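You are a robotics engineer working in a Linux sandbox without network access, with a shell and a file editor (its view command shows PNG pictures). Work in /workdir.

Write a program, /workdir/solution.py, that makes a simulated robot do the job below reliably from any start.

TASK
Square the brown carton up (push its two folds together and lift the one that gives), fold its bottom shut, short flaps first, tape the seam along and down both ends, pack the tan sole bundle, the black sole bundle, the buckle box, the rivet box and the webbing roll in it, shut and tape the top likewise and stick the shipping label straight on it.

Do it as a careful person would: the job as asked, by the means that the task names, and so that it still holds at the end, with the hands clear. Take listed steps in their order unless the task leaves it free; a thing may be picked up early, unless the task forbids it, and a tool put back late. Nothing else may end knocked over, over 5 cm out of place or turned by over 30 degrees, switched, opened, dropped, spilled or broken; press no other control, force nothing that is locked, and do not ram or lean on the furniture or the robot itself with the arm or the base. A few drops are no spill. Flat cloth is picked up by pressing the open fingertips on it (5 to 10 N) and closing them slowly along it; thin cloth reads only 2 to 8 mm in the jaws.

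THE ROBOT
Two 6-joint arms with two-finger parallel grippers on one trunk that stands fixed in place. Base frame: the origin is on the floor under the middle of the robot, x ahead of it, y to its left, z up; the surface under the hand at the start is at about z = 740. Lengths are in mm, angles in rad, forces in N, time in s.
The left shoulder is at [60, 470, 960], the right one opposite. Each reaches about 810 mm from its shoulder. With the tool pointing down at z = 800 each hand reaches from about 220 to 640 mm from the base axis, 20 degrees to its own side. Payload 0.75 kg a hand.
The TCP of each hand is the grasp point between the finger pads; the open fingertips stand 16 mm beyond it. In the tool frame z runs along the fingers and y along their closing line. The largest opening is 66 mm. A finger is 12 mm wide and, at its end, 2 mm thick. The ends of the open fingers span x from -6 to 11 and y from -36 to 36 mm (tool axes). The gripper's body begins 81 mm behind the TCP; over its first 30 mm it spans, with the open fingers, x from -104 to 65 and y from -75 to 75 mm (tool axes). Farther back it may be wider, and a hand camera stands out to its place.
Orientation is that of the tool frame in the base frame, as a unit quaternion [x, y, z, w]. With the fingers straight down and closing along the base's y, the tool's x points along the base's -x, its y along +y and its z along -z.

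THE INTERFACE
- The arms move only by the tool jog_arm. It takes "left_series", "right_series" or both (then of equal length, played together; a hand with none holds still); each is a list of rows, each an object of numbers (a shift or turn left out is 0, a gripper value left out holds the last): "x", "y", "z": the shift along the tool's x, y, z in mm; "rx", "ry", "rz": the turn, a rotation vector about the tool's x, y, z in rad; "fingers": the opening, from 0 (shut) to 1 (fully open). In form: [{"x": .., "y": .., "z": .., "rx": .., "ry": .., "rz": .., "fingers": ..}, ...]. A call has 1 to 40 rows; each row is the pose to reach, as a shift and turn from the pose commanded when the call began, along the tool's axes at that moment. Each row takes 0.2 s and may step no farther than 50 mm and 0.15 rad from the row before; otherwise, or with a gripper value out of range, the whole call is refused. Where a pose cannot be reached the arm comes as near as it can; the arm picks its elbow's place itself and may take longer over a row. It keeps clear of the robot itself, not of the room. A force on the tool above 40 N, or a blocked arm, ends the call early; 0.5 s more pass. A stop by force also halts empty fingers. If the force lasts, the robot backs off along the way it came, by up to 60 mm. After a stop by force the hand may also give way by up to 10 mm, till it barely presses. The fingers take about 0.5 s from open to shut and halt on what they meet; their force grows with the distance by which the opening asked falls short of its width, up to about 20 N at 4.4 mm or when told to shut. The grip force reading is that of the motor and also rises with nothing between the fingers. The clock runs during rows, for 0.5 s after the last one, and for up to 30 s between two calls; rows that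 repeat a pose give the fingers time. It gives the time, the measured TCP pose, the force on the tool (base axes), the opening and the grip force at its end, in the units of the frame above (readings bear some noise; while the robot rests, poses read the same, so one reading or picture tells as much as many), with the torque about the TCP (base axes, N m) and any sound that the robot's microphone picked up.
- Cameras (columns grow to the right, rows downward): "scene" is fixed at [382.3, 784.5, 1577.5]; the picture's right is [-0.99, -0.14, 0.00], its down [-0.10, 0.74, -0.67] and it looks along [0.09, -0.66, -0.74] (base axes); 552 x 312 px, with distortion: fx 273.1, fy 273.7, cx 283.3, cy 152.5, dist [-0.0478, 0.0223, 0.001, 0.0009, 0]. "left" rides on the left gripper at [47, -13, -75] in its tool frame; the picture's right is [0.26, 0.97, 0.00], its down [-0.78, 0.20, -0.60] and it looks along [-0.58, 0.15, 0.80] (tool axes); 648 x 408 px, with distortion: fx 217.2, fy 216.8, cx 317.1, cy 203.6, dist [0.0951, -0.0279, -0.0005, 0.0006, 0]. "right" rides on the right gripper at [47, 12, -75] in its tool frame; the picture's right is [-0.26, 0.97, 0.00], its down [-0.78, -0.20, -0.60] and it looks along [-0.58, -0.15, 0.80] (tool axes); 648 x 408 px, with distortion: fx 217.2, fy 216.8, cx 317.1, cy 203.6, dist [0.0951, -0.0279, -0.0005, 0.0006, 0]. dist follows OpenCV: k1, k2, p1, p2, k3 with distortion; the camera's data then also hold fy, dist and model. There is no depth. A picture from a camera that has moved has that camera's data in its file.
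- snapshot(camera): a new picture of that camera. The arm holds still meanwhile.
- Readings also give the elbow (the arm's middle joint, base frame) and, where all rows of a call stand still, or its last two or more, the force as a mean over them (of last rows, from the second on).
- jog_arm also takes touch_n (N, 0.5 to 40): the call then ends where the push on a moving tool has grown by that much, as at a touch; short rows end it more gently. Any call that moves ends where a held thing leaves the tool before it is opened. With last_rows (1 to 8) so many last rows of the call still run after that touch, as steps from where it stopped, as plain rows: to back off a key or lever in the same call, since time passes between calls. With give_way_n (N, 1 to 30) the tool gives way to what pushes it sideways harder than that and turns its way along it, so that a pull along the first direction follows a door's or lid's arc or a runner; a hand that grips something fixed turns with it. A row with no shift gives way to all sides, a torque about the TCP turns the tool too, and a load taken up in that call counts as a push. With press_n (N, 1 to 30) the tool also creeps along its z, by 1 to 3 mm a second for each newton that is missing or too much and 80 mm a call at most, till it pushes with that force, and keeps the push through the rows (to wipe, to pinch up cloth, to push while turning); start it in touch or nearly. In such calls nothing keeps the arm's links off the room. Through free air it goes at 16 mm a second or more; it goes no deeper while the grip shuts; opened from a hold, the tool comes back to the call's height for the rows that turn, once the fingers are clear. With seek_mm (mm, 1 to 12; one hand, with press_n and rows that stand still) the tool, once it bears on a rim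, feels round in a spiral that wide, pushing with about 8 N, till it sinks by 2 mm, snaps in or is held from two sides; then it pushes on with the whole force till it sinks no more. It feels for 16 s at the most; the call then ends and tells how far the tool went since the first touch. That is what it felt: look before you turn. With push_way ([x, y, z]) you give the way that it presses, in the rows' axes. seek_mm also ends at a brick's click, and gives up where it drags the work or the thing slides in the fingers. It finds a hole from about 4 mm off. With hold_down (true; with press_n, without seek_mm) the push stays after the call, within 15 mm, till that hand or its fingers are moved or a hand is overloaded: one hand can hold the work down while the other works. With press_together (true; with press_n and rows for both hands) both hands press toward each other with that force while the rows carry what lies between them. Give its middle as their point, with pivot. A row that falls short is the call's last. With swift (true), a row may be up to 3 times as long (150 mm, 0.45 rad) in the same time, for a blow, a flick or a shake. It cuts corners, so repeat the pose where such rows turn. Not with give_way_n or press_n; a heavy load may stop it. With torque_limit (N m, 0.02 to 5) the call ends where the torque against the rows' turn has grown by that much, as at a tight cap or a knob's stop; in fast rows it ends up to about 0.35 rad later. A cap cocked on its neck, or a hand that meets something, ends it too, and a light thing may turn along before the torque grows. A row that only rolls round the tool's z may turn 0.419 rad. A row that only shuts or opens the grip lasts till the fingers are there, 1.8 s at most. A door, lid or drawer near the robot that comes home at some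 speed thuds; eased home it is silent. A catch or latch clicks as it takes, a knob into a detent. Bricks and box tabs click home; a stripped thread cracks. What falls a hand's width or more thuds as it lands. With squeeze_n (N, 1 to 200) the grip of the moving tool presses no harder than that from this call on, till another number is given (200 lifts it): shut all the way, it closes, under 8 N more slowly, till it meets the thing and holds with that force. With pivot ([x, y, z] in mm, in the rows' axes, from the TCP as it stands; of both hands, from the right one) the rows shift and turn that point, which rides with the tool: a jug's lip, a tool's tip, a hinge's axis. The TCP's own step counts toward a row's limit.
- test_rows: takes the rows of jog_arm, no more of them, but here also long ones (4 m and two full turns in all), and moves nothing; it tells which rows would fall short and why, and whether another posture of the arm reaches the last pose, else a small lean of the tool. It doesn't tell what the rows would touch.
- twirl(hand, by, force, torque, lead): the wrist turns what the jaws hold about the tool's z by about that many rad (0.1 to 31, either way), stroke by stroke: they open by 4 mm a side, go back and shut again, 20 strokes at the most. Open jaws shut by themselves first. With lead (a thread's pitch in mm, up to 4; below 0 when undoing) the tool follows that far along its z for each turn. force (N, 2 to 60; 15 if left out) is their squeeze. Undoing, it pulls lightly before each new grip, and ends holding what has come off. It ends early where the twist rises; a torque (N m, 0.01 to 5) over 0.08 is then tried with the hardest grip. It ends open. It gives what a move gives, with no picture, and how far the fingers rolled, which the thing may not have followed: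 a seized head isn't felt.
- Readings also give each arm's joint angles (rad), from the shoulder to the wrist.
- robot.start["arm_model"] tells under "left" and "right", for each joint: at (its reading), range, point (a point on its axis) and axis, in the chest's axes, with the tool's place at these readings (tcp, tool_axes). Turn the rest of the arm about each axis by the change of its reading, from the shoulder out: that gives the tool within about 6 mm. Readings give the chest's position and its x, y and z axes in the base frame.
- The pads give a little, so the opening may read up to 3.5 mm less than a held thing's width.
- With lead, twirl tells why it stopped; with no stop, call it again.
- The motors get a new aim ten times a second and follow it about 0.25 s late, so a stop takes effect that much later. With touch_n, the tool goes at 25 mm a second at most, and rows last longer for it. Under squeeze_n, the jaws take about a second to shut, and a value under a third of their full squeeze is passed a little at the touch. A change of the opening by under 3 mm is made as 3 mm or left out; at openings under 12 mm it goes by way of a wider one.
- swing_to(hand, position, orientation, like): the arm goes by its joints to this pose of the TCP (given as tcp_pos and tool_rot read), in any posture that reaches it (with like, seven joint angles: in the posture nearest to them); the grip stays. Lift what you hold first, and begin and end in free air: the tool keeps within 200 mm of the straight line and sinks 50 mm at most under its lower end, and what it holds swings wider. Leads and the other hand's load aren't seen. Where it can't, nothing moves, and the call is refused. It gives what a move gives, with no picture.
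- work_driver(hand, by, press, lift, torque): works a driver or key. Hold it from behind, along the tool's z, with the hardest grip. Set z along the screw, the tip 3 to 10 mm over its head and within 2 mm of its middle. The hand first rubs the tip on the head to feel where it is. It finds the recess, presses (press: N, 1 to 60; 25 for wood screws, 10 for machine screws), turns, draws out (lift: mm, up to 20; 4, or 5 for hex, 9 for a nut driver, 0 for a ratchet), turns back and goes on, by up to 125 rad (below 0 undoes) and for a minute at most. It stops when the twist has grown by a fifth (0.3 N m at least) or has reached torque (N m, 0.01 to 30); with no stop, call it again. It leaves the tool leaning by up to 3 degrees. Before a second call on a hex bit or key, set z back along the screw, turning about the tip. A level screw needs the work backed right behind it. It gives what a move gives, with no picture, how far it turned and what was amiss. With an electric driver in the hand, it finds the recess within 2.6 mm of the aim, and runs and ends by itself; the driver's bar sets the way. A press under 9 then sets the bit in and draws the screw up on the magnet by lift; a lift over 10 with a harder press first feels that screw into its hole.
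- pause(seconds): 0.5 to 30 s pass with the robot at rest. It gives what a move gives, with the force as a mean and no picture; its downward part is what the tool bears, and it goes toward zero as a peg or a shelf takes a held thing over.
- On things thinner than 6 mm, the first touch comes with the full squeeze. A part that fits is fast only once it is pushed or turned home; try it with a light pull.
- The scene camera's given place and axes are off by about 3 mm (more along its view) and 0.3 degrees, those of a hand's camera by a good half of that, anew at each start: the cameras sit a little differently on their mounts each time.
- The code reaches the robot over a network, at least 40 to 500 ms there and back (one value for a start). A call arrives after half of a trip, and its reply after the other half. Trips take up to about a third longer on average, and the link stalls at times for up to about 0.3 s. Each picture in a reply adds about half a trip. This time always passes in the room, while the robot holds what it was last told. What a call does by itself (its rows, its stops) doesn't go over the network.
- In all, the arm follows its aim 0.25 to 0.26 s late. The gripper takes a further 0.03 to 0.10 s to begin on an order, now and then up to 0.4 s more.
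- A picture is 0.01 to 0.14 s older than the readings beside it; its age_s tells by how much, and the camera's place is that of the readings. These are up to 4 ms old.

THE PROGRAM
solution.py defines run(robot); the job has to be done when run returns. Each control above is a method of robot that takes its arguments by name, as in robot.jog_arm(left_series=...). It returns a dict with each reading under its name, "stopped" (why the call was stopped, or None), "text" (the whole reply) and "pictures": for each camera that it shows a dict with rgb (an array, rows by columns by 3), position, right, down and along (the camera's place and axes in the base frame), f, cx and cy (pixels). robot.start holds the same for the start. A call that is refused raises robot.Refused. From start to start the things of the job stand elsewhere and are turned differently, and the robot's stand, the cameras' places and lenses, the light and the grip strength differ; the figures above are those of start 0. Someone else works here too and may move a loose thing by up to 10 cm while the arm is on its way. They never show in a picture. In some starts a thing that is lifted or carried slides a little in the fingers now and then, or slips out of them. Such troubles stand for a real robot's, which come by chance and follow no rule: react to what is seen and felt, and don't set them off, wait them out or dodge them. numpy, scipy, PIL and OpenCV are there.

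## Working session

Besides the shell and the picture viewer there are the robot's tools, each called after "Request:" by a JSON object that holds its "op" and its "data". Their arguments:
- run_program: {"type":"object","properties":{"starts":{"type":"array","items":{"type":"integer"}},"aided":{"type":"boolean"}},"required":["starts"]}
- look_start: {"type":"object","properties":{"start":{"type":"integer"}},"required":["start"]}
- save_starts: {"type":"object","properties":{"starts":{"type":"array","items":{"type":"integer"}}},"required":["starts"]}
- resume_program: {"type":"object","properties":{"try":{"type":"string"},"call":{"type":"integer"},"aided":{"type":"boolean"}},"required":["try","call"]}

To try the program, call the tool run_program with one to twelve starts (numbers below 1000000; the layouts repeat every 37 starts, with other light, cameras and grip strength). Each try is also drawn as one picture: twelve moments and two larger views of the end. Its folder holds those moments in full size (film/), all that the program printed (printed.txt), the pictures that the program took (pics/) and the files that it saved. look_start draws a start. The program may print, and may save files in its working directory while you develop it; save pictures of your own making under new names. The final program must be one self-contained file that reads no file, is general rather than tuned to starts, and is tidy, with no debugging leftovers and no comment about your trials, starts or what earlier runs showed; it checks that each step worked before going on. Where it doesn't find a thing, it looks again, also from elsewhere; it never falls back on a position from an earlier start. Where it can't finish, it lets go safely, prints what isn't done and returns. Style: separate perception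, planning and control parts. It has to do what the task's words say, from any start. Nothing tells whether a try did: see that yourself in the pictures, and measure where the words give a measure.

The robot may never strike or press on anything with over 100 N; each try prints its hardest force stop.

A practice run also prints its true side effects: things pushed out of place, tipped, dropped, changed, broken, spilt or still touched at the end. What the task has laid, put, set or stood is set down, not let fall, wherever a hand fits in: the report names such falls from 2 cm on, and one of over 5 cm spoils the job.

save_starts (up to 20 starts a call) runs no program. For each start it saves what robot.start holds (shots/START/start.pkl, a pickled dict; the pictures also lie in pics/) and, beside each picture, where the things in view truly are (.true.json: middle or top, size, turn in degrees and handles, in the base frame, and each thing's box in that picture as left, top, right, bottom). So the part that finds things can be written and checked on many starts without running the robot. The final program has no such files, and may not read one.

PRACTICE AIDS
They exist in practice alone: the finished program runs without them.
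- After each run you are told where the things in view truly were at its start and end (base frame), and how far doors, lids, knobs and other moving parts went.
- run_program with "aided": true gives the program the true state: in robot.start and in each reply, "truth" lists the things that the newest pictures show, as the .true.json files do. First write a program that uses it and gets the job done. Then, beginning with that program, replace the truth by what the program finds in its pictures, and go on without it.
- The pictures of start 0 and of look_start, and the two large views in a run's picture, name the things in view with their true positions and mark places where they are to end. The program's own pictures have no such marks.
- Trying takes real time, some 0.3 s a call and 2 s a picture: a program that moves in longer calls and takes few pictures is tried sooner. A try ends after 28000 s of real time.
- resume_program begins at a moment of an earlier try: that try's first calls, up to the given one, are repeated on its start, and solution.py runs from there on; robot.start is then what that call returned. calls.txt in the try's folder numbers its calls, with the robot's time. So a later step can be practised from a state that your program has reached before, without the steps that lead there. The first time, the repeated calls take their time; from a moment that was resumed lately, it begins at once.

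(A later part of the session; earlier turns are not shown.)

```bash
cd /workdir; cat src/percept.py
```

```text
# ======================================================================
# Perception: box models fitted to outlines in the pictures
# ======================================================================

TABLE_Z = 740.0
TABLE_COLOUR = vec(134, 172, 139)
CELL = 5.0
GRID = np.dstack(np.meshgrid(np.arange(100, 900, CELL), np.arange(-760, 760, CELL), indexing='ij'))
WORK_AREA = (np.abs(GRID[..., 0] - 490) < 240) & (np.abs(GRID[..., 1]) < 620)
CUBE = np.array([[x, y, z] for x in (0, 1) for y in (0, 1) for z in (0, 1)], float)
CUBE_EDGES = [(a, b) for a in range(8) for b in range(a) if np.abs(CUBE[a] - CUBE[b]).sum() == 1]


def block(T, low, high):
    """The eight corners of a box that spans from low to high in the frame T."""
    return place(T, np.asarray(low) + CUBE * (np.asarray(high) - np.asarray(low)))


def ramp(value, low, high):
    return np.clip((value - low) / (high - low), 0, 1)


def finger_solids(T, width):
    """The two fingers of a gripper at the tool pose T."""
    solids = []
    for sign in (1, -1):
        section = [(-6, 11, 0, 2, TIP), (-16, 22, 0, 24, -42), (-16, 30, 0, 28, -62), (-16, 30, 0, 28, -72)]
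        solids.append(place(T, [(x, sign * (width / 2 + y), z)
                                for x0, x1, y0, y1, z in section for x in (x0, x1) for y in (y0, y1)]))
    return solids


def hand_solids(T, width):
    """Fingers, rail, both cameras and motor housing."""
    return finger_solids(T, width) + [block(T, (-25, -76, -112), (25, 76, -80)), block(T, (25, -35, -125), (66, 35, -72)),
                                      block(T, (-105, -30, -152), (-25, 30, -92)), block(T, (-32, -38, -205), (32, 38, -112))]


def limb_solids(side, q):
    upper, fore, wrist, _ = chain(side, q)
    return [block(upper, (-75, -50, -60), (45, 50, UPPER_ARM + 35)), block(fore, (-32, -48, -35), (32, 48, FOREARM + 30)),
            block(shift(*shoulder(side)), (-100, -100, -130), (100, 100, 0))]


class View:
    """A picture, its camera, and how strongly each pixel shows each colour."""

    def __init__(self, picture, balance=None):
        self.pose = frame(np.column_stack([picture[k] for k in ('right', 'down', 'along')]), picture['position'])
        self.lens = np.array([[picture['f'], 0, picture['cx']], [0, picture['fy'], picture['cy']], [0, 0, 1]])
        self.dist = np.array(picture['dist'], float)
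        self.rgb = picture['rgb'].astype(np.float32)
        self.shape = self.rgb.shape[:2]
        self.hidden = np.zeros(self.shape, np.uint8)
        self.balance = self.table_balance() if balance is None else balance
        self.rgb *= self.balance.astype(np.float32)
        soft = np.log(cv2.GaussianBlur(self.rgb, (0, 0), 0.7) + 6)
        self.r, self.b, self.light = soft[..., 0] - soft[..., 1], soft[..., 2] - soft[..., 1], soft[..., 1]
        self.maps = {}

    def table_balance(self):
        """Channel gains that give the green table top its usual colour."""
        colours = self.from_above(self.rgb)[0][WORK_AREA]
        red, green, blue = colours.T
        table = (green > 1.1 * red) & (green > 1.08 * blue) & (green < 1.5 * red) & (green > 60)
        return TABLE_COLOUR / np.median(colours[table], axis=0) if table.sum() > 200 else np.ones(3)

    def colour(self, name):
        if name not in self.maps:
            self.maps[name] = COLOURS[name](self.r, self.b, self.light).astype(np.float32)
        return self.maps[name]

    def project(self, points, pose=None):
        """Pixels of points, and which of them lie within the lens's field."""
        local = place(inv(self.pose if pose is None else pose), points)
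        x, y = (local[:, :2] / np.maximum(local[:, 2:], 1.0)).T
        radius = np.hypot(x, y)
        ahead = (local[:, 2] > 5) & (radius < 1.85)
        r2 = np.minimum(radius, 1.85) ** 2
        k1, k2, p1, p2, k3 = self.dist
        gain = 1 + r2 * (k1 + r2 * (k2 + r2 * k3))
        u = x * gain + ahead * (2 * p1 * x * y + p2 * (r2 + 2 * x * x))
        v = y * gain + ahead * (p1 * (r2 + 2 * y * y) + 2 * p2 * x * y)
        return np.column_stack([u, v]) * self.lens.diagonal()[:2] + self.lens[:2, 2], ahead

    def rays(self, pixels):
        flat = cv2.undistortPointsIter(np.array(pixels, float).reshape(-1, 1, 2), self.lens, self.dist, None, None,
                                       (cv2.TERM_CRITERIA_COUNT, 25, 0))[:, 0]
        return np.column_stack([flat, np.ones(len(flat))]) @ self.pose[:3, :3].T

    def at_height(self, pixels, z):
        rays = self.rays(pixels)
        return self.pose[:3, 3] + rays * ((z - self.pose[2, 3]) / np.minimum(rays[:, 2], -1e-3))[:, None]

    def sample(self, image, pixels, outside=0):
        """Interpolated image values at a two-dimensional array of pixels."""
        pixels = np.clip(pixels, -50, 2000).astype(np.float32)
        return cv2.remap(image, pixels[..., 0], pixels[..., 1], cv2.INTER_LINEAR, borderValue=outside)

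    def from_above(self, image, z=TABLE_Z, grid=GRID):
        """An image resampled on a level grid, and where that grid is seen."""
        pixels, ahead = self.project(np.dstack([grid, np.full(grid.shape[:2], z)]).reshape(-1, 3))
        pixels = np.where(ahead[:, None], pixels, -50).reshape(grid.shape)
        return self.sample(image, pixels), self.sample(self.hidden, pixels, 1) == 0

    def paint(self, image, solid, value):
        """Fill the outline of a convex solid."""
        pairs = CUBE_EDGES if len(solid) == 8 else [(a, b) for a in range(len(solid)) for b in range(a)]
        a, b = solid[np.array(pairs).T]
        points = (a + (b - a) * np.linspace(0, 1, 7)[:, None, None]).reshape(-1, 3)
        points = points[place(inv(self.pose), points)[:, 2] > 5]
        if len(points) > 2:
            pixels = np.clip(self.project(points)[0], -3000, 3000)
            cv2.fillConvexPoly(image, cv2.convexHull(np.round(pixels * 8).astype(np.int32)), value, shift=3)

    def hide(self, solids, margin=3):
        mask = np.zeros(self.shape, np.uint8)
        for solid in solids:
            self.paint(mask, solid, 1)
        self.hidden |= cv2.dilate(mask, np.ones((2 * margin + 1,) * 2, np.uint8))

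    def outline(self, solids, spacing=7.0):
        """Points on the joint outline of some boxes, as weights of their corners, with outward normals."""
        corners = np.concatenate(solids)
        ends = np.array([(8 * k + a, 8 * k + b) for k in range(len(solids)) for a, b in CUBE_EDGES])
        pixels = np.clip(self.project(corners)[0], -200, 900)
        counts = np.clip(np.linalg.norm(pixels[ends[:, 0]] - pixels[ends[:, 1]], axis=1) // spacing, 0, 40).astype(int)
        pairs = np.repeat(ends, counts, axis=0)
        if not len(pairs):
            return pairs, np.zeros(0), np.zeros((0, 2))
        share = np.concatenate([(np.arange(n) + 0.5) / n for n in counts if n])
        (here, ahead), (on, _) = (self.project(along_edges(corners, pairs, share + d)) for d in (0, 0.002))
        normal = (on - here)[:, ::-1] * [1, -1]
        normal /= np.linalg.norm(normal, axis=1, keepdims=True) + 1e-9
        covered = np.zeros(self.shape, np.uint8)
        for solid in solids:
            self.paint(covered, solid, 255)
        sides = self.sample(covered, here[:, None] + normal[:, None] * vec(-2, 2)[:, None]).astype(float)
        normal *= np.sign(sides[:, 0] - sides[:, 1])[:, None]
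        keep = (ahead & (np.abs(sides[:, 0] - sides[:, 1]) > 200)
                & (self.sample(self.hidden, here[:, None], 1)[:, 0] == 0))
        outermost = keep.copy()
        for k in np.flatnonzero(keep):
            gap = (here[keep] - here[k])
            outward = gap @ normal[k]
            beside = np.abs(gap @ (normal[k, ::-1] * [1, -1])) < spacing
            outermost[k] = not np.any(beside & (outward > 0.05) & (outward < 4) & (normal[keep] @ normal[k] > 0.99)
                                      & np.any(pairs[keep] != pairs[k], axis=1))
        return pairs[outermost], share[outermost], normal[outermost]

    def find_steps(self, colour, pixels, normal, reach):
        """Where the colour ends along each normal, and whether that step is clear."""
        side = max(3, min(int(reach) // 2, 8))
        steps = np.arange(-reach - side, reach + side + 1)
        line = pixels[:, None] + normal[:, None] * steps[:, None]
        seen = self.sample(self.hidden, line, 1) == 0
        level = np.cumsum(np.pad((self.sample(self.colour(colour), line) - 0.5) * seen, ((0, 0), (1, 0))), axis=1)
        cut = np.arange(side, len(steps) - side + 1)
        contrast = (2 * level[:, cut] - level[:, cut - side] - level[:, cut + side]) / side
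        best = (contrast - 0.25 * ((steps[cut] - 0.5) / reach) ** 2).argmax(axis=1)
        rough = pixels + normal * (steps[cut][best] - 0.5)[:, None]
        strip = self.sample(self.rgb, rough[:, None] + normal[:, None] * np.arange(-3, 3.1, 0.5)[:, None])
        inner, outer = strip[:, :2].mean(axis=1), strip[:, -2:].mean(axis=1)
        step = inner - outer
        mix = np.einsum('nkc,nc->nk', strip[:, 2:-2] - outer[:, None], step) / ((step ** 2).sum(axis=1)[:, None] + 1)
        fine = np.clip((np.clip(mix, -0.2, 1.2) - 0.5).sum(axis=1) * 0.5, -1.5, 1.5)
        return rough + normal * fine[:, None], contrast[np.arange(len(best)), best] > 0.6


COLOURS = {
    'card': lambda r, b, light: ramp(r - b, 0.16, 0.3) * ramp(r, -0.06, 0.03) * ramp(r, 0.55, 0.42),
    'board': lambda r, b, light: 1 - ramp(np.minimum(-r, -b), 0.04, 0.13),
    'table': lambda r, b, light: ramp(np.minimum(-r, -b), 0.04, 0.13),
}


def along_edges(corners, pairs, share):
    return corners[pairs[:, 0]] + (corners[pairs[:, 1]] - corners[pairs[:, 0]]) * share[:, None]


def fit(views, model, guess, spread, reaches, cameras=None):
    """Adjust parameters until the model's outlines lie on the colour steps in the views.

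    `model(p)` lists (colour, boxes); `cameras(p)`, if given, lists the views' poses.  Returns the
    parameters and, for each view and part, how many outline points were looked at and how many agree."""
    guess = np.array(guess, float)
    p = guess.copy()
    for reach in reaches:
        parts, marks = model(p), []
        for v, view in enumerate(views):
            view.pose = cameras(p)[v] if cameras else view.pose
            for k, (colour, solids) in enumerate(parts):
                pairs, share, normal = view.outline(solids)
                if len(pairs):
                    pixels = view.project(along_edges(np.concatenate(solids), pairs, share))[0]
                    found, clear = view.find_steps(colour, pixels, normal, reach)
                    marks.append((v, k, len(pairs), pairs[clear], share[clear], normal[clear], found[clear]))

        def misses(p):
            corners = [np.concatenate(solids) for _, solids in model(p)]
            poses = cameras(p) if cameras else [None] * len(views)
            return [((views[v].project(along_edges(corners[k], pairs, share), poses[v])[0] - found) * normal).sum(axis=1)
                    for v, k, _, pairs, share, normal, found in marks] + [np.zeros(0)]

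        for _ in range(2):
            miss = np.concatenate(misses(p))
            slopes = np.column_stack([(np.concatenate(misses(p + d)) - miss) * 100 for d in np.diag(spread) / 100])
            move, scale = np.zeros(len(p)), max(0.7, reach / 6)
            for _ in range(8):
                weight = 0.2 / (1 + ((miss + slopes @ move) / scale) ** 2) ** 2 / scale ** 2
                move = -np.linalg.solve(slopes.T @ (slopes * weight[:, None]) + np.eye(len(p)),
                                        slopes.T @ (weight * miss) + (p - guess) / spread)
            p = p + move * spread
    tally = np.zeros((len(views), len(parts), 2))
    for (v, k, count, *_), miss in zip(marks, misses(p)):
        tally[v, k] = count, (np.abs(miss) < 1.5).sum()
    for v, view in enumerate(views):
        view.pose = cameras(p)[v] if cameras else view.pose
    return p, tally


# The carton's frame: origin under the middle of its front wall's outside; x from the bottom to the top
# opening, y along that wall towards the fold it shares with the left wall, z into the tube.
CARD, LENGTH, WIDTH, HEIGHT, FLAP = 3.5, 220.0, 160.0, 101.0, 80.0
WALLS = ('front', 'left', 'back', 'right')


def wall_frames(shear):
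    """For each wall a frame on the middle of its inner face (y along it, z into the tube) and its span."""
    side = vec(0, -WIDTH * cos(shear), WIDTH * sin(shear))
    return {'front': (shift(z=CARD), LENGTH),
            'left': (shift(*(side / 2 + vec(0, LENGTH / 2, CARD))) @ rx(180 - shear), WIDTH),
            'back': (shift(*(side + vec(0, 0, CARD))) @ rx(180), LENGTH),
            'right': (shift(*(side / 2 + vec(0, -LENGTH / 2, CARD))) @ rx(-shear), WIDTH)}


def carton_plates(shear, flaps=None):
    """Walls and flaps by name; shear is 90 for a square tube, a flap's angle is 90 when it is shut."""
    plates = {}
    for name, (T, span) in wall_frames(shear).items():
        half = HEIGHT / 2 - (CARD if span == WIDTH else 0)
        plates[name] = block(T, (-half, -span / 2, -CARD), (half, span / 2, 0))
        for end in ('bottom', 'top'):
            hinge = crease(shear, end, name) @ ry((flaps or {}).get((end, name), 0.0))
            plates[end, name] = block(hinge, (-CARD / 2, 2 - span / 2, 0), (CARD / 2, span / 2 - 2, FLAP))
    return plates


def crease(shear, end, name):
    """A frame on the middle of a flap's crease: x towards the inside of the carton, z along the upright flap."""
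    T, span = wall_frames(shear)[name]
    sign = -1 if end == 'bottom' else 1
    half = HEIGHT / 2 - (CARD if span == WIDTH else 0)
    return T @ shift(sign * half, 0, -CARD / 2) @ frame(np.column_stack([(0, 0, 1), (0, -sign, 0), (sign, 0, 0)]), 0)


def level(x, y, yaw, z=TABLE_Z):
    return shift(x, y, z) @ rz(yaw)


def evidence(views, colour, z=TABLE_Z, grid=GRID):
    """On a level grid: towards 1 where the views show the colour, towards -1 where not, 0 where unseen."""
    votes, count = np.zeros(grid.shape[:2]), np.zeros(grid.shape[:2])
    for view in views:
        value, seen = view.from_above(view.colour(colour), z, grid)
        votes += (2 * value - 1) * seen
        count += seen
    return (votes / (count + 0.3)).astype(np.float32)


def within(middle, size, grid=GRID):
    """The grid cells inside a rectangle."""
    local = (grid - middle[:2]) @ rz(middle[2])[:2, :2]
    return np.all(np.abs(local) < np.asarray(size) / 2, axis=-1)


def best_rectangle(votes, size, allowed=True, rim=20.0, yaws=range(-90, 90, 4), grid=GRID):
    """The place (x, y, yaw) where a rectangle is best filled and its rim is not, and a score up to 1."""
    cell = grid[1, 0, 0] - grid[0, 0, 0]
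    half = np.array(size) / 2
    span = np.ceil((np.linalg.norm(half) + rim) / cell)
    x, y = np.mgrid[-span:span + 1, -span:span + 1] * cell
    best = (-1.0, None)
    for yaw in yaws:
        beyond = np.maximum(np.abs(x * cos(yaw) + y * sin(yaw)) - half[0], np.abs(y * cos(yaw) - x * sin(yaw)) - half[1])
        inside, outside = beyond < 0, (beyond >= 0) & (beyond < rim)
        kernel = (inside / inside.sum() - outside / outside.sum()).astype(np.float32) / 2
        score = np.where(allowed, cv2.filter2D(votes, -1, kernel, borderType=cv2.BORDER_CONSTANT), -1)
        at = np.unravel_index(score.argmax(), score.shape)
        best = max(best, (float(score[at]), np.r_[grid[at], yaw]), key=lambda found: found[0])
    return best[1], best[0]


FLAT = carton_plates(2.0)
FLAT_SIZE = (HEIGHT + 2 * FLAP, LENGTH + WIDTH)
BOARD_SIZES = {'right': (300.0, 240.0), 'left': (340.0, 280.0)}


def flat_solids(middle):
    return [place(level(*middle) @ shift(y=WIDTH / 2), plate) for plate in FLAT.values()]


def board_solid(side, middle):
    half = np.array(BOARD_SIZES[side]) / 2
    return block(level(*middle), (*-half, 0), (*half, 9))


def slot_depth(views, middle):
    """How dark the slots between the upper flaps are, if the flat carton lies this way round."""
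    depths = []
    for sign in (1, -1):
        x, y = np.meshgrid(sign * np.arange(62, 120, 4.0), np.arange(16, 45, 1.0), indexing='ij')
        grid = place(level(*middle), np.dstack([x, y, 0 * x]))[..., :2]
        for view in views:
            light, seen = view.from_above(view.light, TABLE_Z + 12, grid)
            if seen.all():
                profile = light.mean(axis=0)
                depths.append(np.median(profile) - profile[8:-8].min())
    return np.mean(depths) if depths else 0.0


def right_way_round(views, middle):
    """The flat carton's middle and yaw, with the bottom flaps towards its -x."""
    x, y, yaw = middle
    return max((vec(x, y, wrap(yaw + turn)) for turn in (0, 180)), key=lambda way: slot_depth(views, way))


class Eyes:
    """Makes views out of pictures, allowing for the joints' and the cameras' errors."""

    JOINT_SPREAD = vec(0.35, 0.3, 0.35, 0.9, 1.3, 4.0)
    MOUNT_SPREAD = vec(1.6, 1.6, 1.6, 0.2, 0.2, 0.2)
    SCENE_SPREAD = vec(3.0, 3.0, 5.0, 0.35, 0.35, 0.35)

    def __init__(self, arms):
        self.arms = arms
        self.mounts = {camera: np.zeros(6) for camera in ('left', 'right', 'scene')}
        self.balances = {}

    def view(self, camera, picture):
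        view = View(picture, self.balances.get(camera))
        view.camera, view.read_pose = camera, view.pose
        view.joints = {side: arm.q.copy() for side, arm in self.arms.items()}
        for side, arm in self.arms.items():
            if side == camera:
                view.hide(finger_solids(forward(side, arm.q), arm.width))
        view.pose = self.true_pose(view, {side: arm.offset for side, arm in self.arms.items()}, self.mounts)
        for side, arm in self.arms.items():
            if side != camera:
                view.hide(hand_solids(arm.pose, arm.width) + limb_solids(side, arm.q))
        return view

    @staticmethod
    def true_pose(view, offsets, mounts):
        mount = mounts[view.camera]
        pose = view.read_pose @ nudge(np.r_[mount[:3], np.radians(mount[3:])])
        if view.camera in SIDE:
            q = view.joints[view.camera]
            pose = forward(view.camera, q + offsets[view.camera]) @ inv(forward(view.camera, q)) @ pose
        return pose

    def wrist_rolls(self, views):
        """The roll error of each wrist that makes all views agree best about where the table shows."""
        offsets = {side: np.zeros(6) for side in SIDE}

        def votes(view):
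            view.pose = self.true_pose(view, offsets, self.mounts)
            return evidence([view], 'table')[WORK_AREA]

        fixed = 2 * sum(votes(view) for view in views if view.camera == 'scene')
        for side in SIDE:
            def agreement(roll):
                offsets[side][5] = np.radians(roll)
                own = [votes(view) for view in views if view.camera == side]
                return np.sum((fixed + sum(own)) ** 2 - sum(v ** 2 for v in own))
            agreement(max(np.arange(-12, 12.1, 1.5), key=agreement))
        return offsets

    def calibrate(self, views):
        """Find the boards, the table's edge and the flat carton, and from them the errors of joints and cameras."""
        rolls = self.wrist_rolls(views)
        card, table = evidence(views, 'card', TABLE_Z + 10), evidence(views, 'table')
        middle, score = best_rectangle(card, FLAT_SIZE, WORK_AREA)
        if score < 0.45:
            raise Trouble('the flat carton is not to be seen')
        table[within(middle, np.add(FLAT_SIZE, 16))] = 1
        boards = [best_rectangle(-table, size, WORK_AREA & (SIDE[side] * (GRID[..., 1] - middle[1]) > 150))[0]
                  for side, size in BOARD_SIZES.items()]
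        rise = np.convolve(table[:, np.abs(GRID[0, :, 1]) < 550].mean(axis=1), vec(1, 1, 1, -1, -1, -1), 'same')
        edge = GRID[5 + rise[5:60].argmax(), 0, 0]
        middle = right_way_round(views, middle)

        def errors(p):
            return ({'left': np.radians(p[11:17]), 'right': np.radians(p[17:23])},
                    {'left': p[23:29], 'right': p[29:35], 'scene': p[35:41]})

        def model(p):
            return [('board', flat_solids(p[:3])), ('board', [board_solid('right', p[3:6])]),
                    ('board', [board_solid('left', p[6:9])]),
                    ('table', [block(level(p[9], 0, p[10]), (0, -500, -0.1), (12, 500, 0))])]

        guess = np.r_[middle, *boards, edge, 0, np.degrees(np.r_[rolls['left'], rolls['right']]), np.zeros(18)]
        spread = np.r_[[20, 20, 6] * 3, 20, 3, self.JOINT_SPREAD, self.JOINT_SPREAD,
                       self.MOUNT_SPREAD, self.MOUNT_SPREAD, self.SCENE_SPREAD]
        p, tally = fit(views, model, guess, spread, (20, 14, 8, 4, 3), lambda p: [self.true_pose(v, *errors(p)) for v in views])
        for side in SIDE:
            looked, agreed = tally[[view.camera == side for view in views], :3].sum(axis=(0, 1))
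            if agreed < max(120, 0.5 * looked):
                raise Trouble(f'the {side} camera does not agree with the other ones')
        offsets, self.mounts = errors(p)
        for camera in self.mounts:
            self.balances[camera] = np.median([view.balance for view in views if view.camera == camera], axis=0)
        return offsets, {'right': p[3:6], 'left': p[6:9]}, level(p[9], 0, p[10]), right_way_round(views, p[:3]), tally


def tube_middle(shear):
    return vec(0, -WIDTH / 2 * cos(shear), CARD + WIDTH / 2 * sin(shear))


class Carton:
    """The carton standing on the table, on its open lower flaps or on its shut ones.

    The yaw is the heading of its long walls towards the left end; `flaps` are the angles of the upper flaps."""

    def __init__(self, x, y, yaw, shear=90.0, legs=True, flaps=None):
        self.x, self.y, self.yaw, self.shear, self.legs = x, y, yaw, shear, legs
        self.flaps = {**dict.fromkeys(WALLS, 0.0), **(flaps or {})}
        self.rim = level(x, y, yaw, TABLE_Z + HEIGHT + (FLAP if legs else CARD / 2))
        self.frame = self.rim @ shift(z=-HEIGHT / 2) @ rz(-90) @ ry(90) @ shift(*-tube_middle(shear))

    def changed(self, flaps=None, **others):
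        now = {name: getattr(self, name) for name in ('x', 'y', 'yaw', 'shear', 'legs')}
        return type(self)(**{**now, **others}, flaps={**self.flaps, **(flaps or {})})

    def crease(self, name):
        return self.frame @ crease(self.shear, 'bottom', name)

    def solids(self, without=()):
        """Walls and flaps, but for the named upper flaps."""
        angles = {('bottom', name): angle for name, angle in self.flaps.items()}
        return [place(self.frame, plate) for key, plate in carton_plates(self.shear, angles).items()
                if not (key[0] == 'bottom' and key[1] in without or key[0] == 'top' and not self.legs)]


class Tube(Carton):
    """The carton lying on its front wall, flat or opened; x, y and yaw are those of that wall."""

    def __init__(self, *place_and_shape, **named):
        super().__init__(*place_and_shape, **named)
        self.frame = level(self.x, self.y, self.yaw)


GOODS = {'tan sole bundle': (142, 54, 38), 'black sole bundle': (129, 49, 38), 'buckle box': (75, 48, 36),
         'rivet box': (60, 42, 32), 'webbing roll': (54, 54, 25)}
BOARD_Z, GUN_Z, LABEL_Z = 749.0, 778.0, 824.0


def goods_box(name, T):
    """The box round one of the goods; its frame is under its middle, x along its length."""
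    length, width, height = GOODS[name]
    return block(T, (-length / 2, -width / 2, 0), (length / 2, width / 2, height))


def gun_boxes(U):
    """The gun's frame: origin in the middle of its roller, x towards its nose, y towards the roll, z along the axles."""
    return [block(U, (-160, -10, -29), (-48, 113, 29)), block(U, (-48, -14, -29), (12, 28, 29)),
            block(U, (-296, 21, -17), (-160, 45, 17))]


class Bench:
    """Where the things on the table are."""

    def __init__(self, edge, boards):
        self.edge, self.boards = edge, boards
        self.carton = self.gun = self.label = None
        self.goods = {}

    def obstacles(self, *without):
        """Boxes round everything but the named things and flaps."""
        middle = (self.boards['left'][1] + self.boards['right'][1]) / 2
        found = [block(self.edge, (0, -800, -100), (800, 800, 0)), block(np.eye(4), (-400, -800, 0), (203, 800, 838)),
                 block(self.edge @ shift(488, middle - 10) @ ry(36), (0, -225, 0), (60, 225, 335))]
        found += [board_solid(side, middle) for side, middle in self.boards.items()]
        found += [goods_box(name, T) for name, T in self.goods.items() if name not in without]
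        if self.gun is not None and 'gun' not in without:
            found += gun_boxes(self.gun)
        if self.label is not None:
            found.append(block(self.label, (-34, -61, -76), (88, 61, -3)))
            if 'label' not in without:
                found.append(block(self.label, (-57, -38, -1), (57, 38, 1)))
        if self.carton is not None and 'carton' not in without:
            found += self.carton.solids(without)
        return found
```

```bash
cd /workdir; cat src/plan.py
```

```text
# ======================================================================
# Planning: clearances and hand poses
# ======================================================================

def skin(solid, spacing):
    """Points on the edges and diagonals of a convex solid."""
    pairs = [(a, b) for a in range(len(solid)) for b in range(a)]
    return np.concatenate([np.linspace(solid[a], solid[b], int(np.linalg.norm(solid[a] - solid[b]) / spacing) + 2)
                           for a, b in pairs])


def thinned(points, cell):
    return points[np.unique(np.round(points / cell), axis=0, return_index=True)[1]]


FINGER_SKIN = thinned(skin(finger_solids(np.eye(4), 0)[0], 4.0), 5.0)
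BODY_SKIN = thinned(np.concatenate([skin(solid, 9.0) for solid in hand_solids(np.eye(4), 0)[2:]]), 10.0)


def hand_points(T, width, tips=0.0):
    """Points all over a hand, leaving out the last `tips` mm of the fingers."""
    finger = FINGER_SKIN[FINGER_SKIN[:, 2] <= TIP - tips] + vec(0, width / 2, 0)
    return place(T, np.concatenate([finger, finger * vec(1, -1, 1), BODY_SKIN]))


def gap(points, boxes, enough=60.0):
    """The least distance from some points to some boxes, up to `enough`; below zero inside."""
    low, high, least = points.min(axis=0) - enough, points.max(axis=0) + enough, enough
    for box in boxes:
        if np.all(box.max(axis=0) > low) and np.all(box.min(axis=0) < high):
            edges = box[[4, 2, 1]] - box[0]
            size = np.sqrt((edges ** 2).sum(axis=1))
            beyond = np.abs((edges / size[:, None]) @ (points - box.mean(axis=0)).T) - size[:, None] / 2
            least = min(least, (np.sqrt((np.maximum(beyond, 0) ** 2).sum(axis=0)) + np.minimum(beyond.max(axis=0), 0)).min())
    return least


def hand_boxes(T, width):
    """Boxes that enclose a hand."""
    return hand_solids(T, width)[2:] + [block(T, (-12, -width / 2 - 10, -15), (16, width / 2 + 10, TIP)),
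                                        block(T, (-16, -width / 2 - 28, -80), (30, width / 2 + 28, -15))]


def ease(side, poses, obstacles, width, tips=0.0, beat=0.0):
    """How comfortably an arm takes these poses in turn: 1 with room to spare, below 0 not at all.

    `obstacles` is a list of boxes, or one such list for each pose.  The search ends once it cannot beat `beat`."""
    least, q = 1.0, None
    for T in poses:
        found = inverse(side, T)
        if not found:
            return -np.inf
        q = found[0] if q is None else q + wrap(found[0] - q, 2 * np.pi)
        stretch = np.linalg.norm(T[:3, 3] - HAND * T[:3, 2] - shoulder(side))
        least = min(least, (REACH - stretch) / 20, joint_margin(q) / 0.25 - 0.2, q[4] / 0.25 - 0.3)
    for k, T in enumerate(poses):
        if least > beat:
            boxes = obstacles[k] if obstacles and isinstance(obstacles[0], list) else obstacles
            least = min(least, gap(hand_points(T, width, tips), boxes, 12) / 12)
    return least


def best_of(side, options, poses_of, obstacles, width, tips=0.0):
    """The first option whose poses are comfortable, or else the most comfortable one, and its comfort."""
    best, most = None, 0.0
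    for option in options:
        comfort = ease(side, poses_of(option), obstacles, width, tips, most)
        if comfort > most:
            best, most = option, comfort
        if most >= 1:
            break
    return best, most


def choose(side, options, poses_of, obstacles, width, tips=0.0, what='do that'):
    best, _ = best_of(side, options, poses_of, obstacles, width, tips)
    if best is None:
        raise Trouble(f'the {side} hand has no room to {what}')
    return best


def choose_both(shares, poses_of, obstacles, widths, tips=0.0, what='do that'):
    """An option for each hand such that they also keep clear of each other.

    Each of `shares` gives both hands a list of options; `obstacles` is a list of boxes for each pose."""
    best, most = None, 0.0
    for options, first in ((options, first) for options in shares for first in SIDE):
        one, comfort = best_of(first, options[first], poses_of, obstacles, widths[first], tips)
        if comfort > most:
            both = [boxes + hand_boxes(T, widths[first] + 16) for boxes, T in zip(obstacles, poses_of(one))]
            two, other = best_of(OTHER[first], options[OTHER[first]], poses_of, both, widths[OTHER[first]], tips)
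            if min(comfort, other) > most:
                best, most = {first: one, OTHER[first]: two}, min(comfort, other)
        if most >= 0.9:
            break
    if best is None:
        raise Trouble(f'the hands have no room to {what}')
    print(what, 'comfort', round(most, 2))
    return best


FOREARM_SKIN = thinned(skin(block(np.eye(4), (-32, -48, 0), (32, 48, FOREARM + 30)), 20.0), 25.0)


def home(side):
    """A pose high above the hand's own board, out of the other one's way."""
    return tool((330, 380 * SIDE[side], 1050), (0.1, 0, -1), (-1, 0, 0))


def straight(side, q, T):
    """Joint angles that take the hand straight from q to a pose, or None."""
    start, way = forward(side, q), [q]
    count = int(np.linalg.norm(T[:3, 3] - start[:3, 3]) / 15) + 1
    for k in range(1, count + 1):
        after = nearest_posture(side, between(start, T, k / count), way[-1])
        if after is None or joint_margin(after) < 0.05 or np.abs(after - way[-1]).max() > 0.4:
            return None
        way.append(after)
    return way


def route(side, start, end, shapes, obstacles, room=24.0):
    """Joint angles along a clear way between two postures: a straight way out, and the rest.

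    `shapes` are the points that ride with the tool at the start and at the end."""
    def clearance(q, shape):
        _, fore, _, hand = chain(side, q)
        return min(gap(place(hand, shape), obstacles, room), gap(place(fore, FOREARM_SKIN), obstacles, room))

    def exits(q, shape):
        T, least = forward(side, q), min(clearance(q, shape), 12) - 3
        inward = unit((shoulder(side) - T[:3, 3]) * (1, 1, 0))
        ways = [straight(side, q, shift(*(inward * near + vec(0, 0, up))) @ T @ shift(z=-back))
                for back, up, near in ((0, 0, 0), (0, 45, 0), (45, 0, 0), (0, 100, 0), (100, 0, 0), (50, 100, 0),
                                       (0, 70, 70), (0, 170, 0), (0, 170, 90), (0, 20, 110), (0, 260, 60))]
        ways = [(way, clearance(way[-1], either)) for way in ways if way and all(clearance(q, shape) >= least for q in way[::2])]
        return [(way, margin) for way, margin in ways if margin >= least]

    def sweep(a, b):
        return np.abs(a - b) @ vec(450, 450, 400, 150, 220, 90)

    def clear(a, b, at_a, at_b):
        length = sweep(a, b)
        shares = np.linspace(0, 1, int(length / 25) + 2)
        return all(clearance(a + (b - a) * s, either) >= min(room, at_a + 0.1 * s * length, at_b + 0.1 * (1 - s) * length) - 3
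                   for s in shares[np.argsort(np.arange(len(shares)) % 4, kind='stable')])

    def cost(plan):
        out, via, back, at_a, at_b = plan
        stops = [start, out[-1], *via, back[-1], end]
        return sum(map(sweep, stops, stops[1:])) + 25 * (2 * room - at_a - at_b)

    if clearance(end, shapes[1]) < 0:
        T = forward(side, end); print([(k, round(gap(place(T, shapes[1]), [b]))) for k, b in enumerate(obstacles) if gap(place(T, shapes[1]), [b]) < 5], len(obstacles))
        raise Trouble(f'the {side} hand has no room at {np.round(forward(side, end)[:3, 3])}')
    either = thinned(np.concatenate(shapes), 12.0)
    vias = [[], [posture(side, home(side))], [posture(side, shift(-40, -SIDE[side] * 130, 90) @ home(side))]]
    outs, backs, tried = exits(start, shapes[0]), exits(end, shapes[1]), {}
    plans = [(out, via, back, at_a, at_b) for out, at_a in outs for back, at_b in backs for via in vias]
    for out, via, back, at_a, at_b in sorted(plans, key=cost):
        stops, margins = [out[-1], *via, back[-1]], [at_a, *[room] * len(via), at_b]
        for leg in zip(stops, stops[1:], margins, margins[1:]):
            key = np.r_[leg[0], leg[1]].tobytes()
            tried[key] = tried[key] if key in tried else clear(*leg)
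            if not tried[key]:
                break
        else:
            across = [q for a, b in zip(stops, stops[1:]) for q in np.linspace(a, b, int(sweep(a, b) / 15) + 2)[1:]]
            return out, out[-1:] + across + back[-2::-1]
    raise Trouble(f'the {side} hand finds no clear way to {np.round(forward(side, end)[:3, 3])}')


def pointings(tilts):
    """Ways to point the fingers down, the more upright ones first, as poses with the fingertips at the origin."""
    return [rz(towards) @ ry(-tilt) @ rz(roll) @ tool((0, 0, 0), (0, 0, -1), (-1, 0, 0))
            for tilt in tilts for towards in range(0, 360, 30) for roll in range(0, 360, 45)]


def touching(pointing, point, normal, off=0.0, finger=0.0):
    """A pointing, moved so that the fingertip at the tool's y = `finger` stands `off` before a point of a surface.

    The normal points into the surface."""
    corners = place(pointing, [(x, finger + y, TIP) for x in (-6, 11) for y in ((0, 2 * np.sign(finger)) if finger else (-2, 2))])
    depth = corners @ normal
    leading = np.average(corners, axis=0, weights=np.exp(depth / 2))
    return shift(*(point - leading - normal * (depth.max() - leading @ normal + off))) @ pointing


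def pressing(carton, name, angle, pointing, way=1, along=0.0, radius=60.0, off=0.0, width=0.0):
    """A hand that pushes on a flap's outer face (way 1) or inner face (-1), and the direction of that push.

    A shut hand pushes with its fingertips, an open one straddles the flap and pushes with one pad."""
    F, T = carton.crease(name) @ ry(angle), rz(carton.yaw) @ pointing
    normal, point = way * F[:3, 0], place(F, (-way * CARD / 2, along, radius))
    if not width:
        return touching(T, point, normal, off), normal
    sign = way * np.sign(T[:3, 1] @ carton.crease(name)[:3, 0])
    T, facing = touching(T, point, normal, 0, -sign * width / 2), sign * T[:3, 1]
    past_edge = (place(T, (0, -sign * width / 2, TIP)) - point - (FLAP - radius) * F[:3, 2]) @ facing
    return shift(*(-facing * max(past_edge, 0) - normal * off)) @ T, normal


def astride(tilts=(30, 45, 15), rolls=(0, 15, -15, 30, -30)):
    """Pointings that close across the seam and lean along it."""
    return [rx(roll) @ ry(way * tilt) @ tool((0, 0, 0), (0, 0, -1), (camera, 0, 0))
            for roll in rolls for tilt in tilts for way in (1, -1) for camera in (1, -1)]


DIAGONAL = np.degrees(np.arctan2(WIDTH + 2 * CARD, LENGTH + 2 * CARD))


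def straddle(side, shear, tilt, camera, swivel, off=0.0):
    """An open hand with a pad on either side of an upright corner, in a frame whose x runs along the carton's diagonal."""
    corner = (LENGTH / 2 + CARD + WIDTH / 2 * cos(shear), WIDTH / 2 + CARD, 0)
    wall = 2 * (DIAGONAL + swivel)
    return (rz(90 + 90 * SIDE[side] - DIAGONAL) @ shift(*np.negative(corner)) @ rz(DIAGONAL + swivel)
            @ shift(33 * sin(wall) - off - max(11 * camera * sin(tilt), -6 * camera * sin(tilt)), 33 * cos(wall))
            @ ry(tilt) @ tool((0, 0, 0), (1, 0, 0), (0, 0, camera)))


def hook(side, point, tilt, swivel=0.0, lean=0.0, width=66.0):
    """In the carton's frame: the hand whose outer finger lays its pad's edge against the fold on that side."""
    s = SIDE[side]
    T = rx(-s * lean) @ rz(s * swivel) @ tool((0, 0, 0), (0, -s * sin(tilt), -cos(tilt)), (-1, 0, 0))
    return shift(*point) @ T @ shift(y=-s * width / 2)


def opening_stage(C, shear, heights, slide, back_off=-1.5):
    """Both hooks for a tube opened to `shear`, slid to the right by `slide` times its shrinking, and the diagonal."""
    y = -slide * WIDTH * (1 - cos(shear))
    swivel, lean = np.interp(shear, (10, 16), (0, -90)), np.interp(shear, (12, 40, 90), (0, 5, 50))
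    left = hook('left', (-10, y + LENGTH / 2 + CARD * sin(shear) - 6 * sin(swivel) * cos(lean) + back_off,
                         heights[0] + 4 * sin(lean)), 15, swivel, lean)
    right = hook('right', (-10, y - LENGTH / 2 - WIDTH * cos(shear) - back_off,
                           heights[1] + WIDTH * (sin(shear) - sin(2)) - np.interp(shear, (20, 70), (0, 10))),
                 np.interp(shear, (20, 70), (15, 25)))
    return C @ left, C @ right, C[:3, :3] @ unit((0, LENGTH + WIDTH * cos(shear), -WIDTH * sin(shear)))


def towards_end(carton, name, end):
    """The sign of the way along a flap's crease that leads to the named wall."""
    return np.sign(place(inv(carton.crease(name)), carton.crease(end)[:3, 3])[1])


def flap_grips(carton, name, end, along, radius, tilts):
    """Poses, in a long flap's own frame, that pinch it towards one end and lean that way."""
    way = towards_end(carton, name, end)
    return [tool((0, way * along, radius), (0, -way * sin(tilt), -cos(tilt)), (0, way * camera, 0))
            for tilt in tilts for camera in (1, -1)]


def on_flap(carton, name, grip, angle=None):
    """The hand's pose for a grip on a flap that stands at an angle, or as it is."""
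    return carton.crease(name) @ ry(carton.flaps[name] if angle is None else angle) @ grip


def wedge(carton, across, tilt, camera, height):
    """An open hand in the gap between the short flaps, closing along the seam."""
    return carton.rim @ shift(0, across, height) @ rx(-tilt) @ tool((0, 0, 0), (0, 0, -1), (0, camera, 0))


def carried(start, goal, share):
    """The carton part of the way to another place."""
    return start.changed(**{name: getattr(start, name) + share * (getattr(goal, name) - getattr(start, name))
                            for name in ('x', 'y', 'yaw')})


ROLLER = 12.0
GUN_GRIP = tool((-172, 33, -12), (sin(35), 0, -cos(35)), (1, 0, 0))


def gun_at(along, height, lean):
    """In the rim's frame: the gun with its roller there and its handle leaning forward."""
    return shift(along, 0, height) @ ry(lean) @ frame(np.column_stack([(0, 0, -1), (-1, 0, 0), (0, 1, 0)]), 0)


GRIP_DEPTH = 13.0

# The soles lie crosswise at the ends and the boxes between them, which leaves room to bend the short flaps well in.
# Along and across the seam, height above the floor, height of letting go, and rolls of the hand to choose from.
SLOTS = {'tan sole bundle': (61, 0, 0, 0, (16, 19, 13)), 'black sole bundle': (-58, 0, 0, 0, (-16, -19, -13)),
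         'buckle box': (0, -34, 0, 6, (0,)), 'rivet box': (0, 42, 0, 8, (0,)), 'webbing roll': (0, -20, 36, 1, (0,))}


def slot(carton, name):
    along, across, height, _, _ = SLOTS[name]
    return level(carton.x, carton.y, carton.yaw, TABLE_Z + 2 * CARD) @ level(along, across, -90, height)


def packing(bench, name):
    """How to hold one of the goods (in its own frame), the hand's pose to take it, and its way down into the carton."""
    length, width, height = GOODS[name]
    goal, (*_, drop, rolls) = slot(bench.carton, name), SLOTS[name]
    inward = (bench.carton.rim[:3, 3] - goal[:3, 3]) * (0.2, 0.2, 0)

    def poses(option):
        turn, lean, roll, pitch, off_middle = option
        grip = shift(off_middle, 0, height - GRIP_DEPTH) @ ry(-lean) @ tool((0, 0, 0), (0, 0, -1), (-1, 0, 0))
        lift = max(drop, abs(sin(roll)) * width / 2 + abs(sin(pitch)) * length / 2)
        put = shift(z=lift) @ goal @ rx(roll) @ ry(pitch) @ grip
        return grip, bench.goods[name] @ rz(turn) @ grip, [shift(*inward) @ shift(z=140) @ put, shift(*inward) @ shift(z=55) @ put,
                                                         shift(z=15) @ put, put]

    def checked(option):
        _, take, way = poses(option)
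        return [*way[2::-1], take, shift(z=50) @ take]

    options = [(turn, lean, roll, pitch, off_middle) for pitch in (0, 12, 22)[:3 if length < 100 else 1]
               for off_middle in (0, 10, -10) for lean in (0, 7, -7, 15, 22, 29, 36) for roll in rolls
               for turn in ((0, 180) if length > width else range(0, 360, 30))]
    option, comfort = best_of('right', options, checked, bench.obstacles(name), width + 8, 8)
    print(name, option, comfort)
    if option is None:
        raise Trouble(f'there is no room to pack the {name}')
    return poses(option)



def label_grip(swivel, camera, tilt=12.0, depth=13.0):
    """In a frame on the middle of the label's loose end, x along the label: a hand that pinches that end."""
    return shift(depth) @ rz(-swivel) @ ry(tilt) @ tool((0, 0, 0), (1, 0, 0), (0, camera, 0))
```

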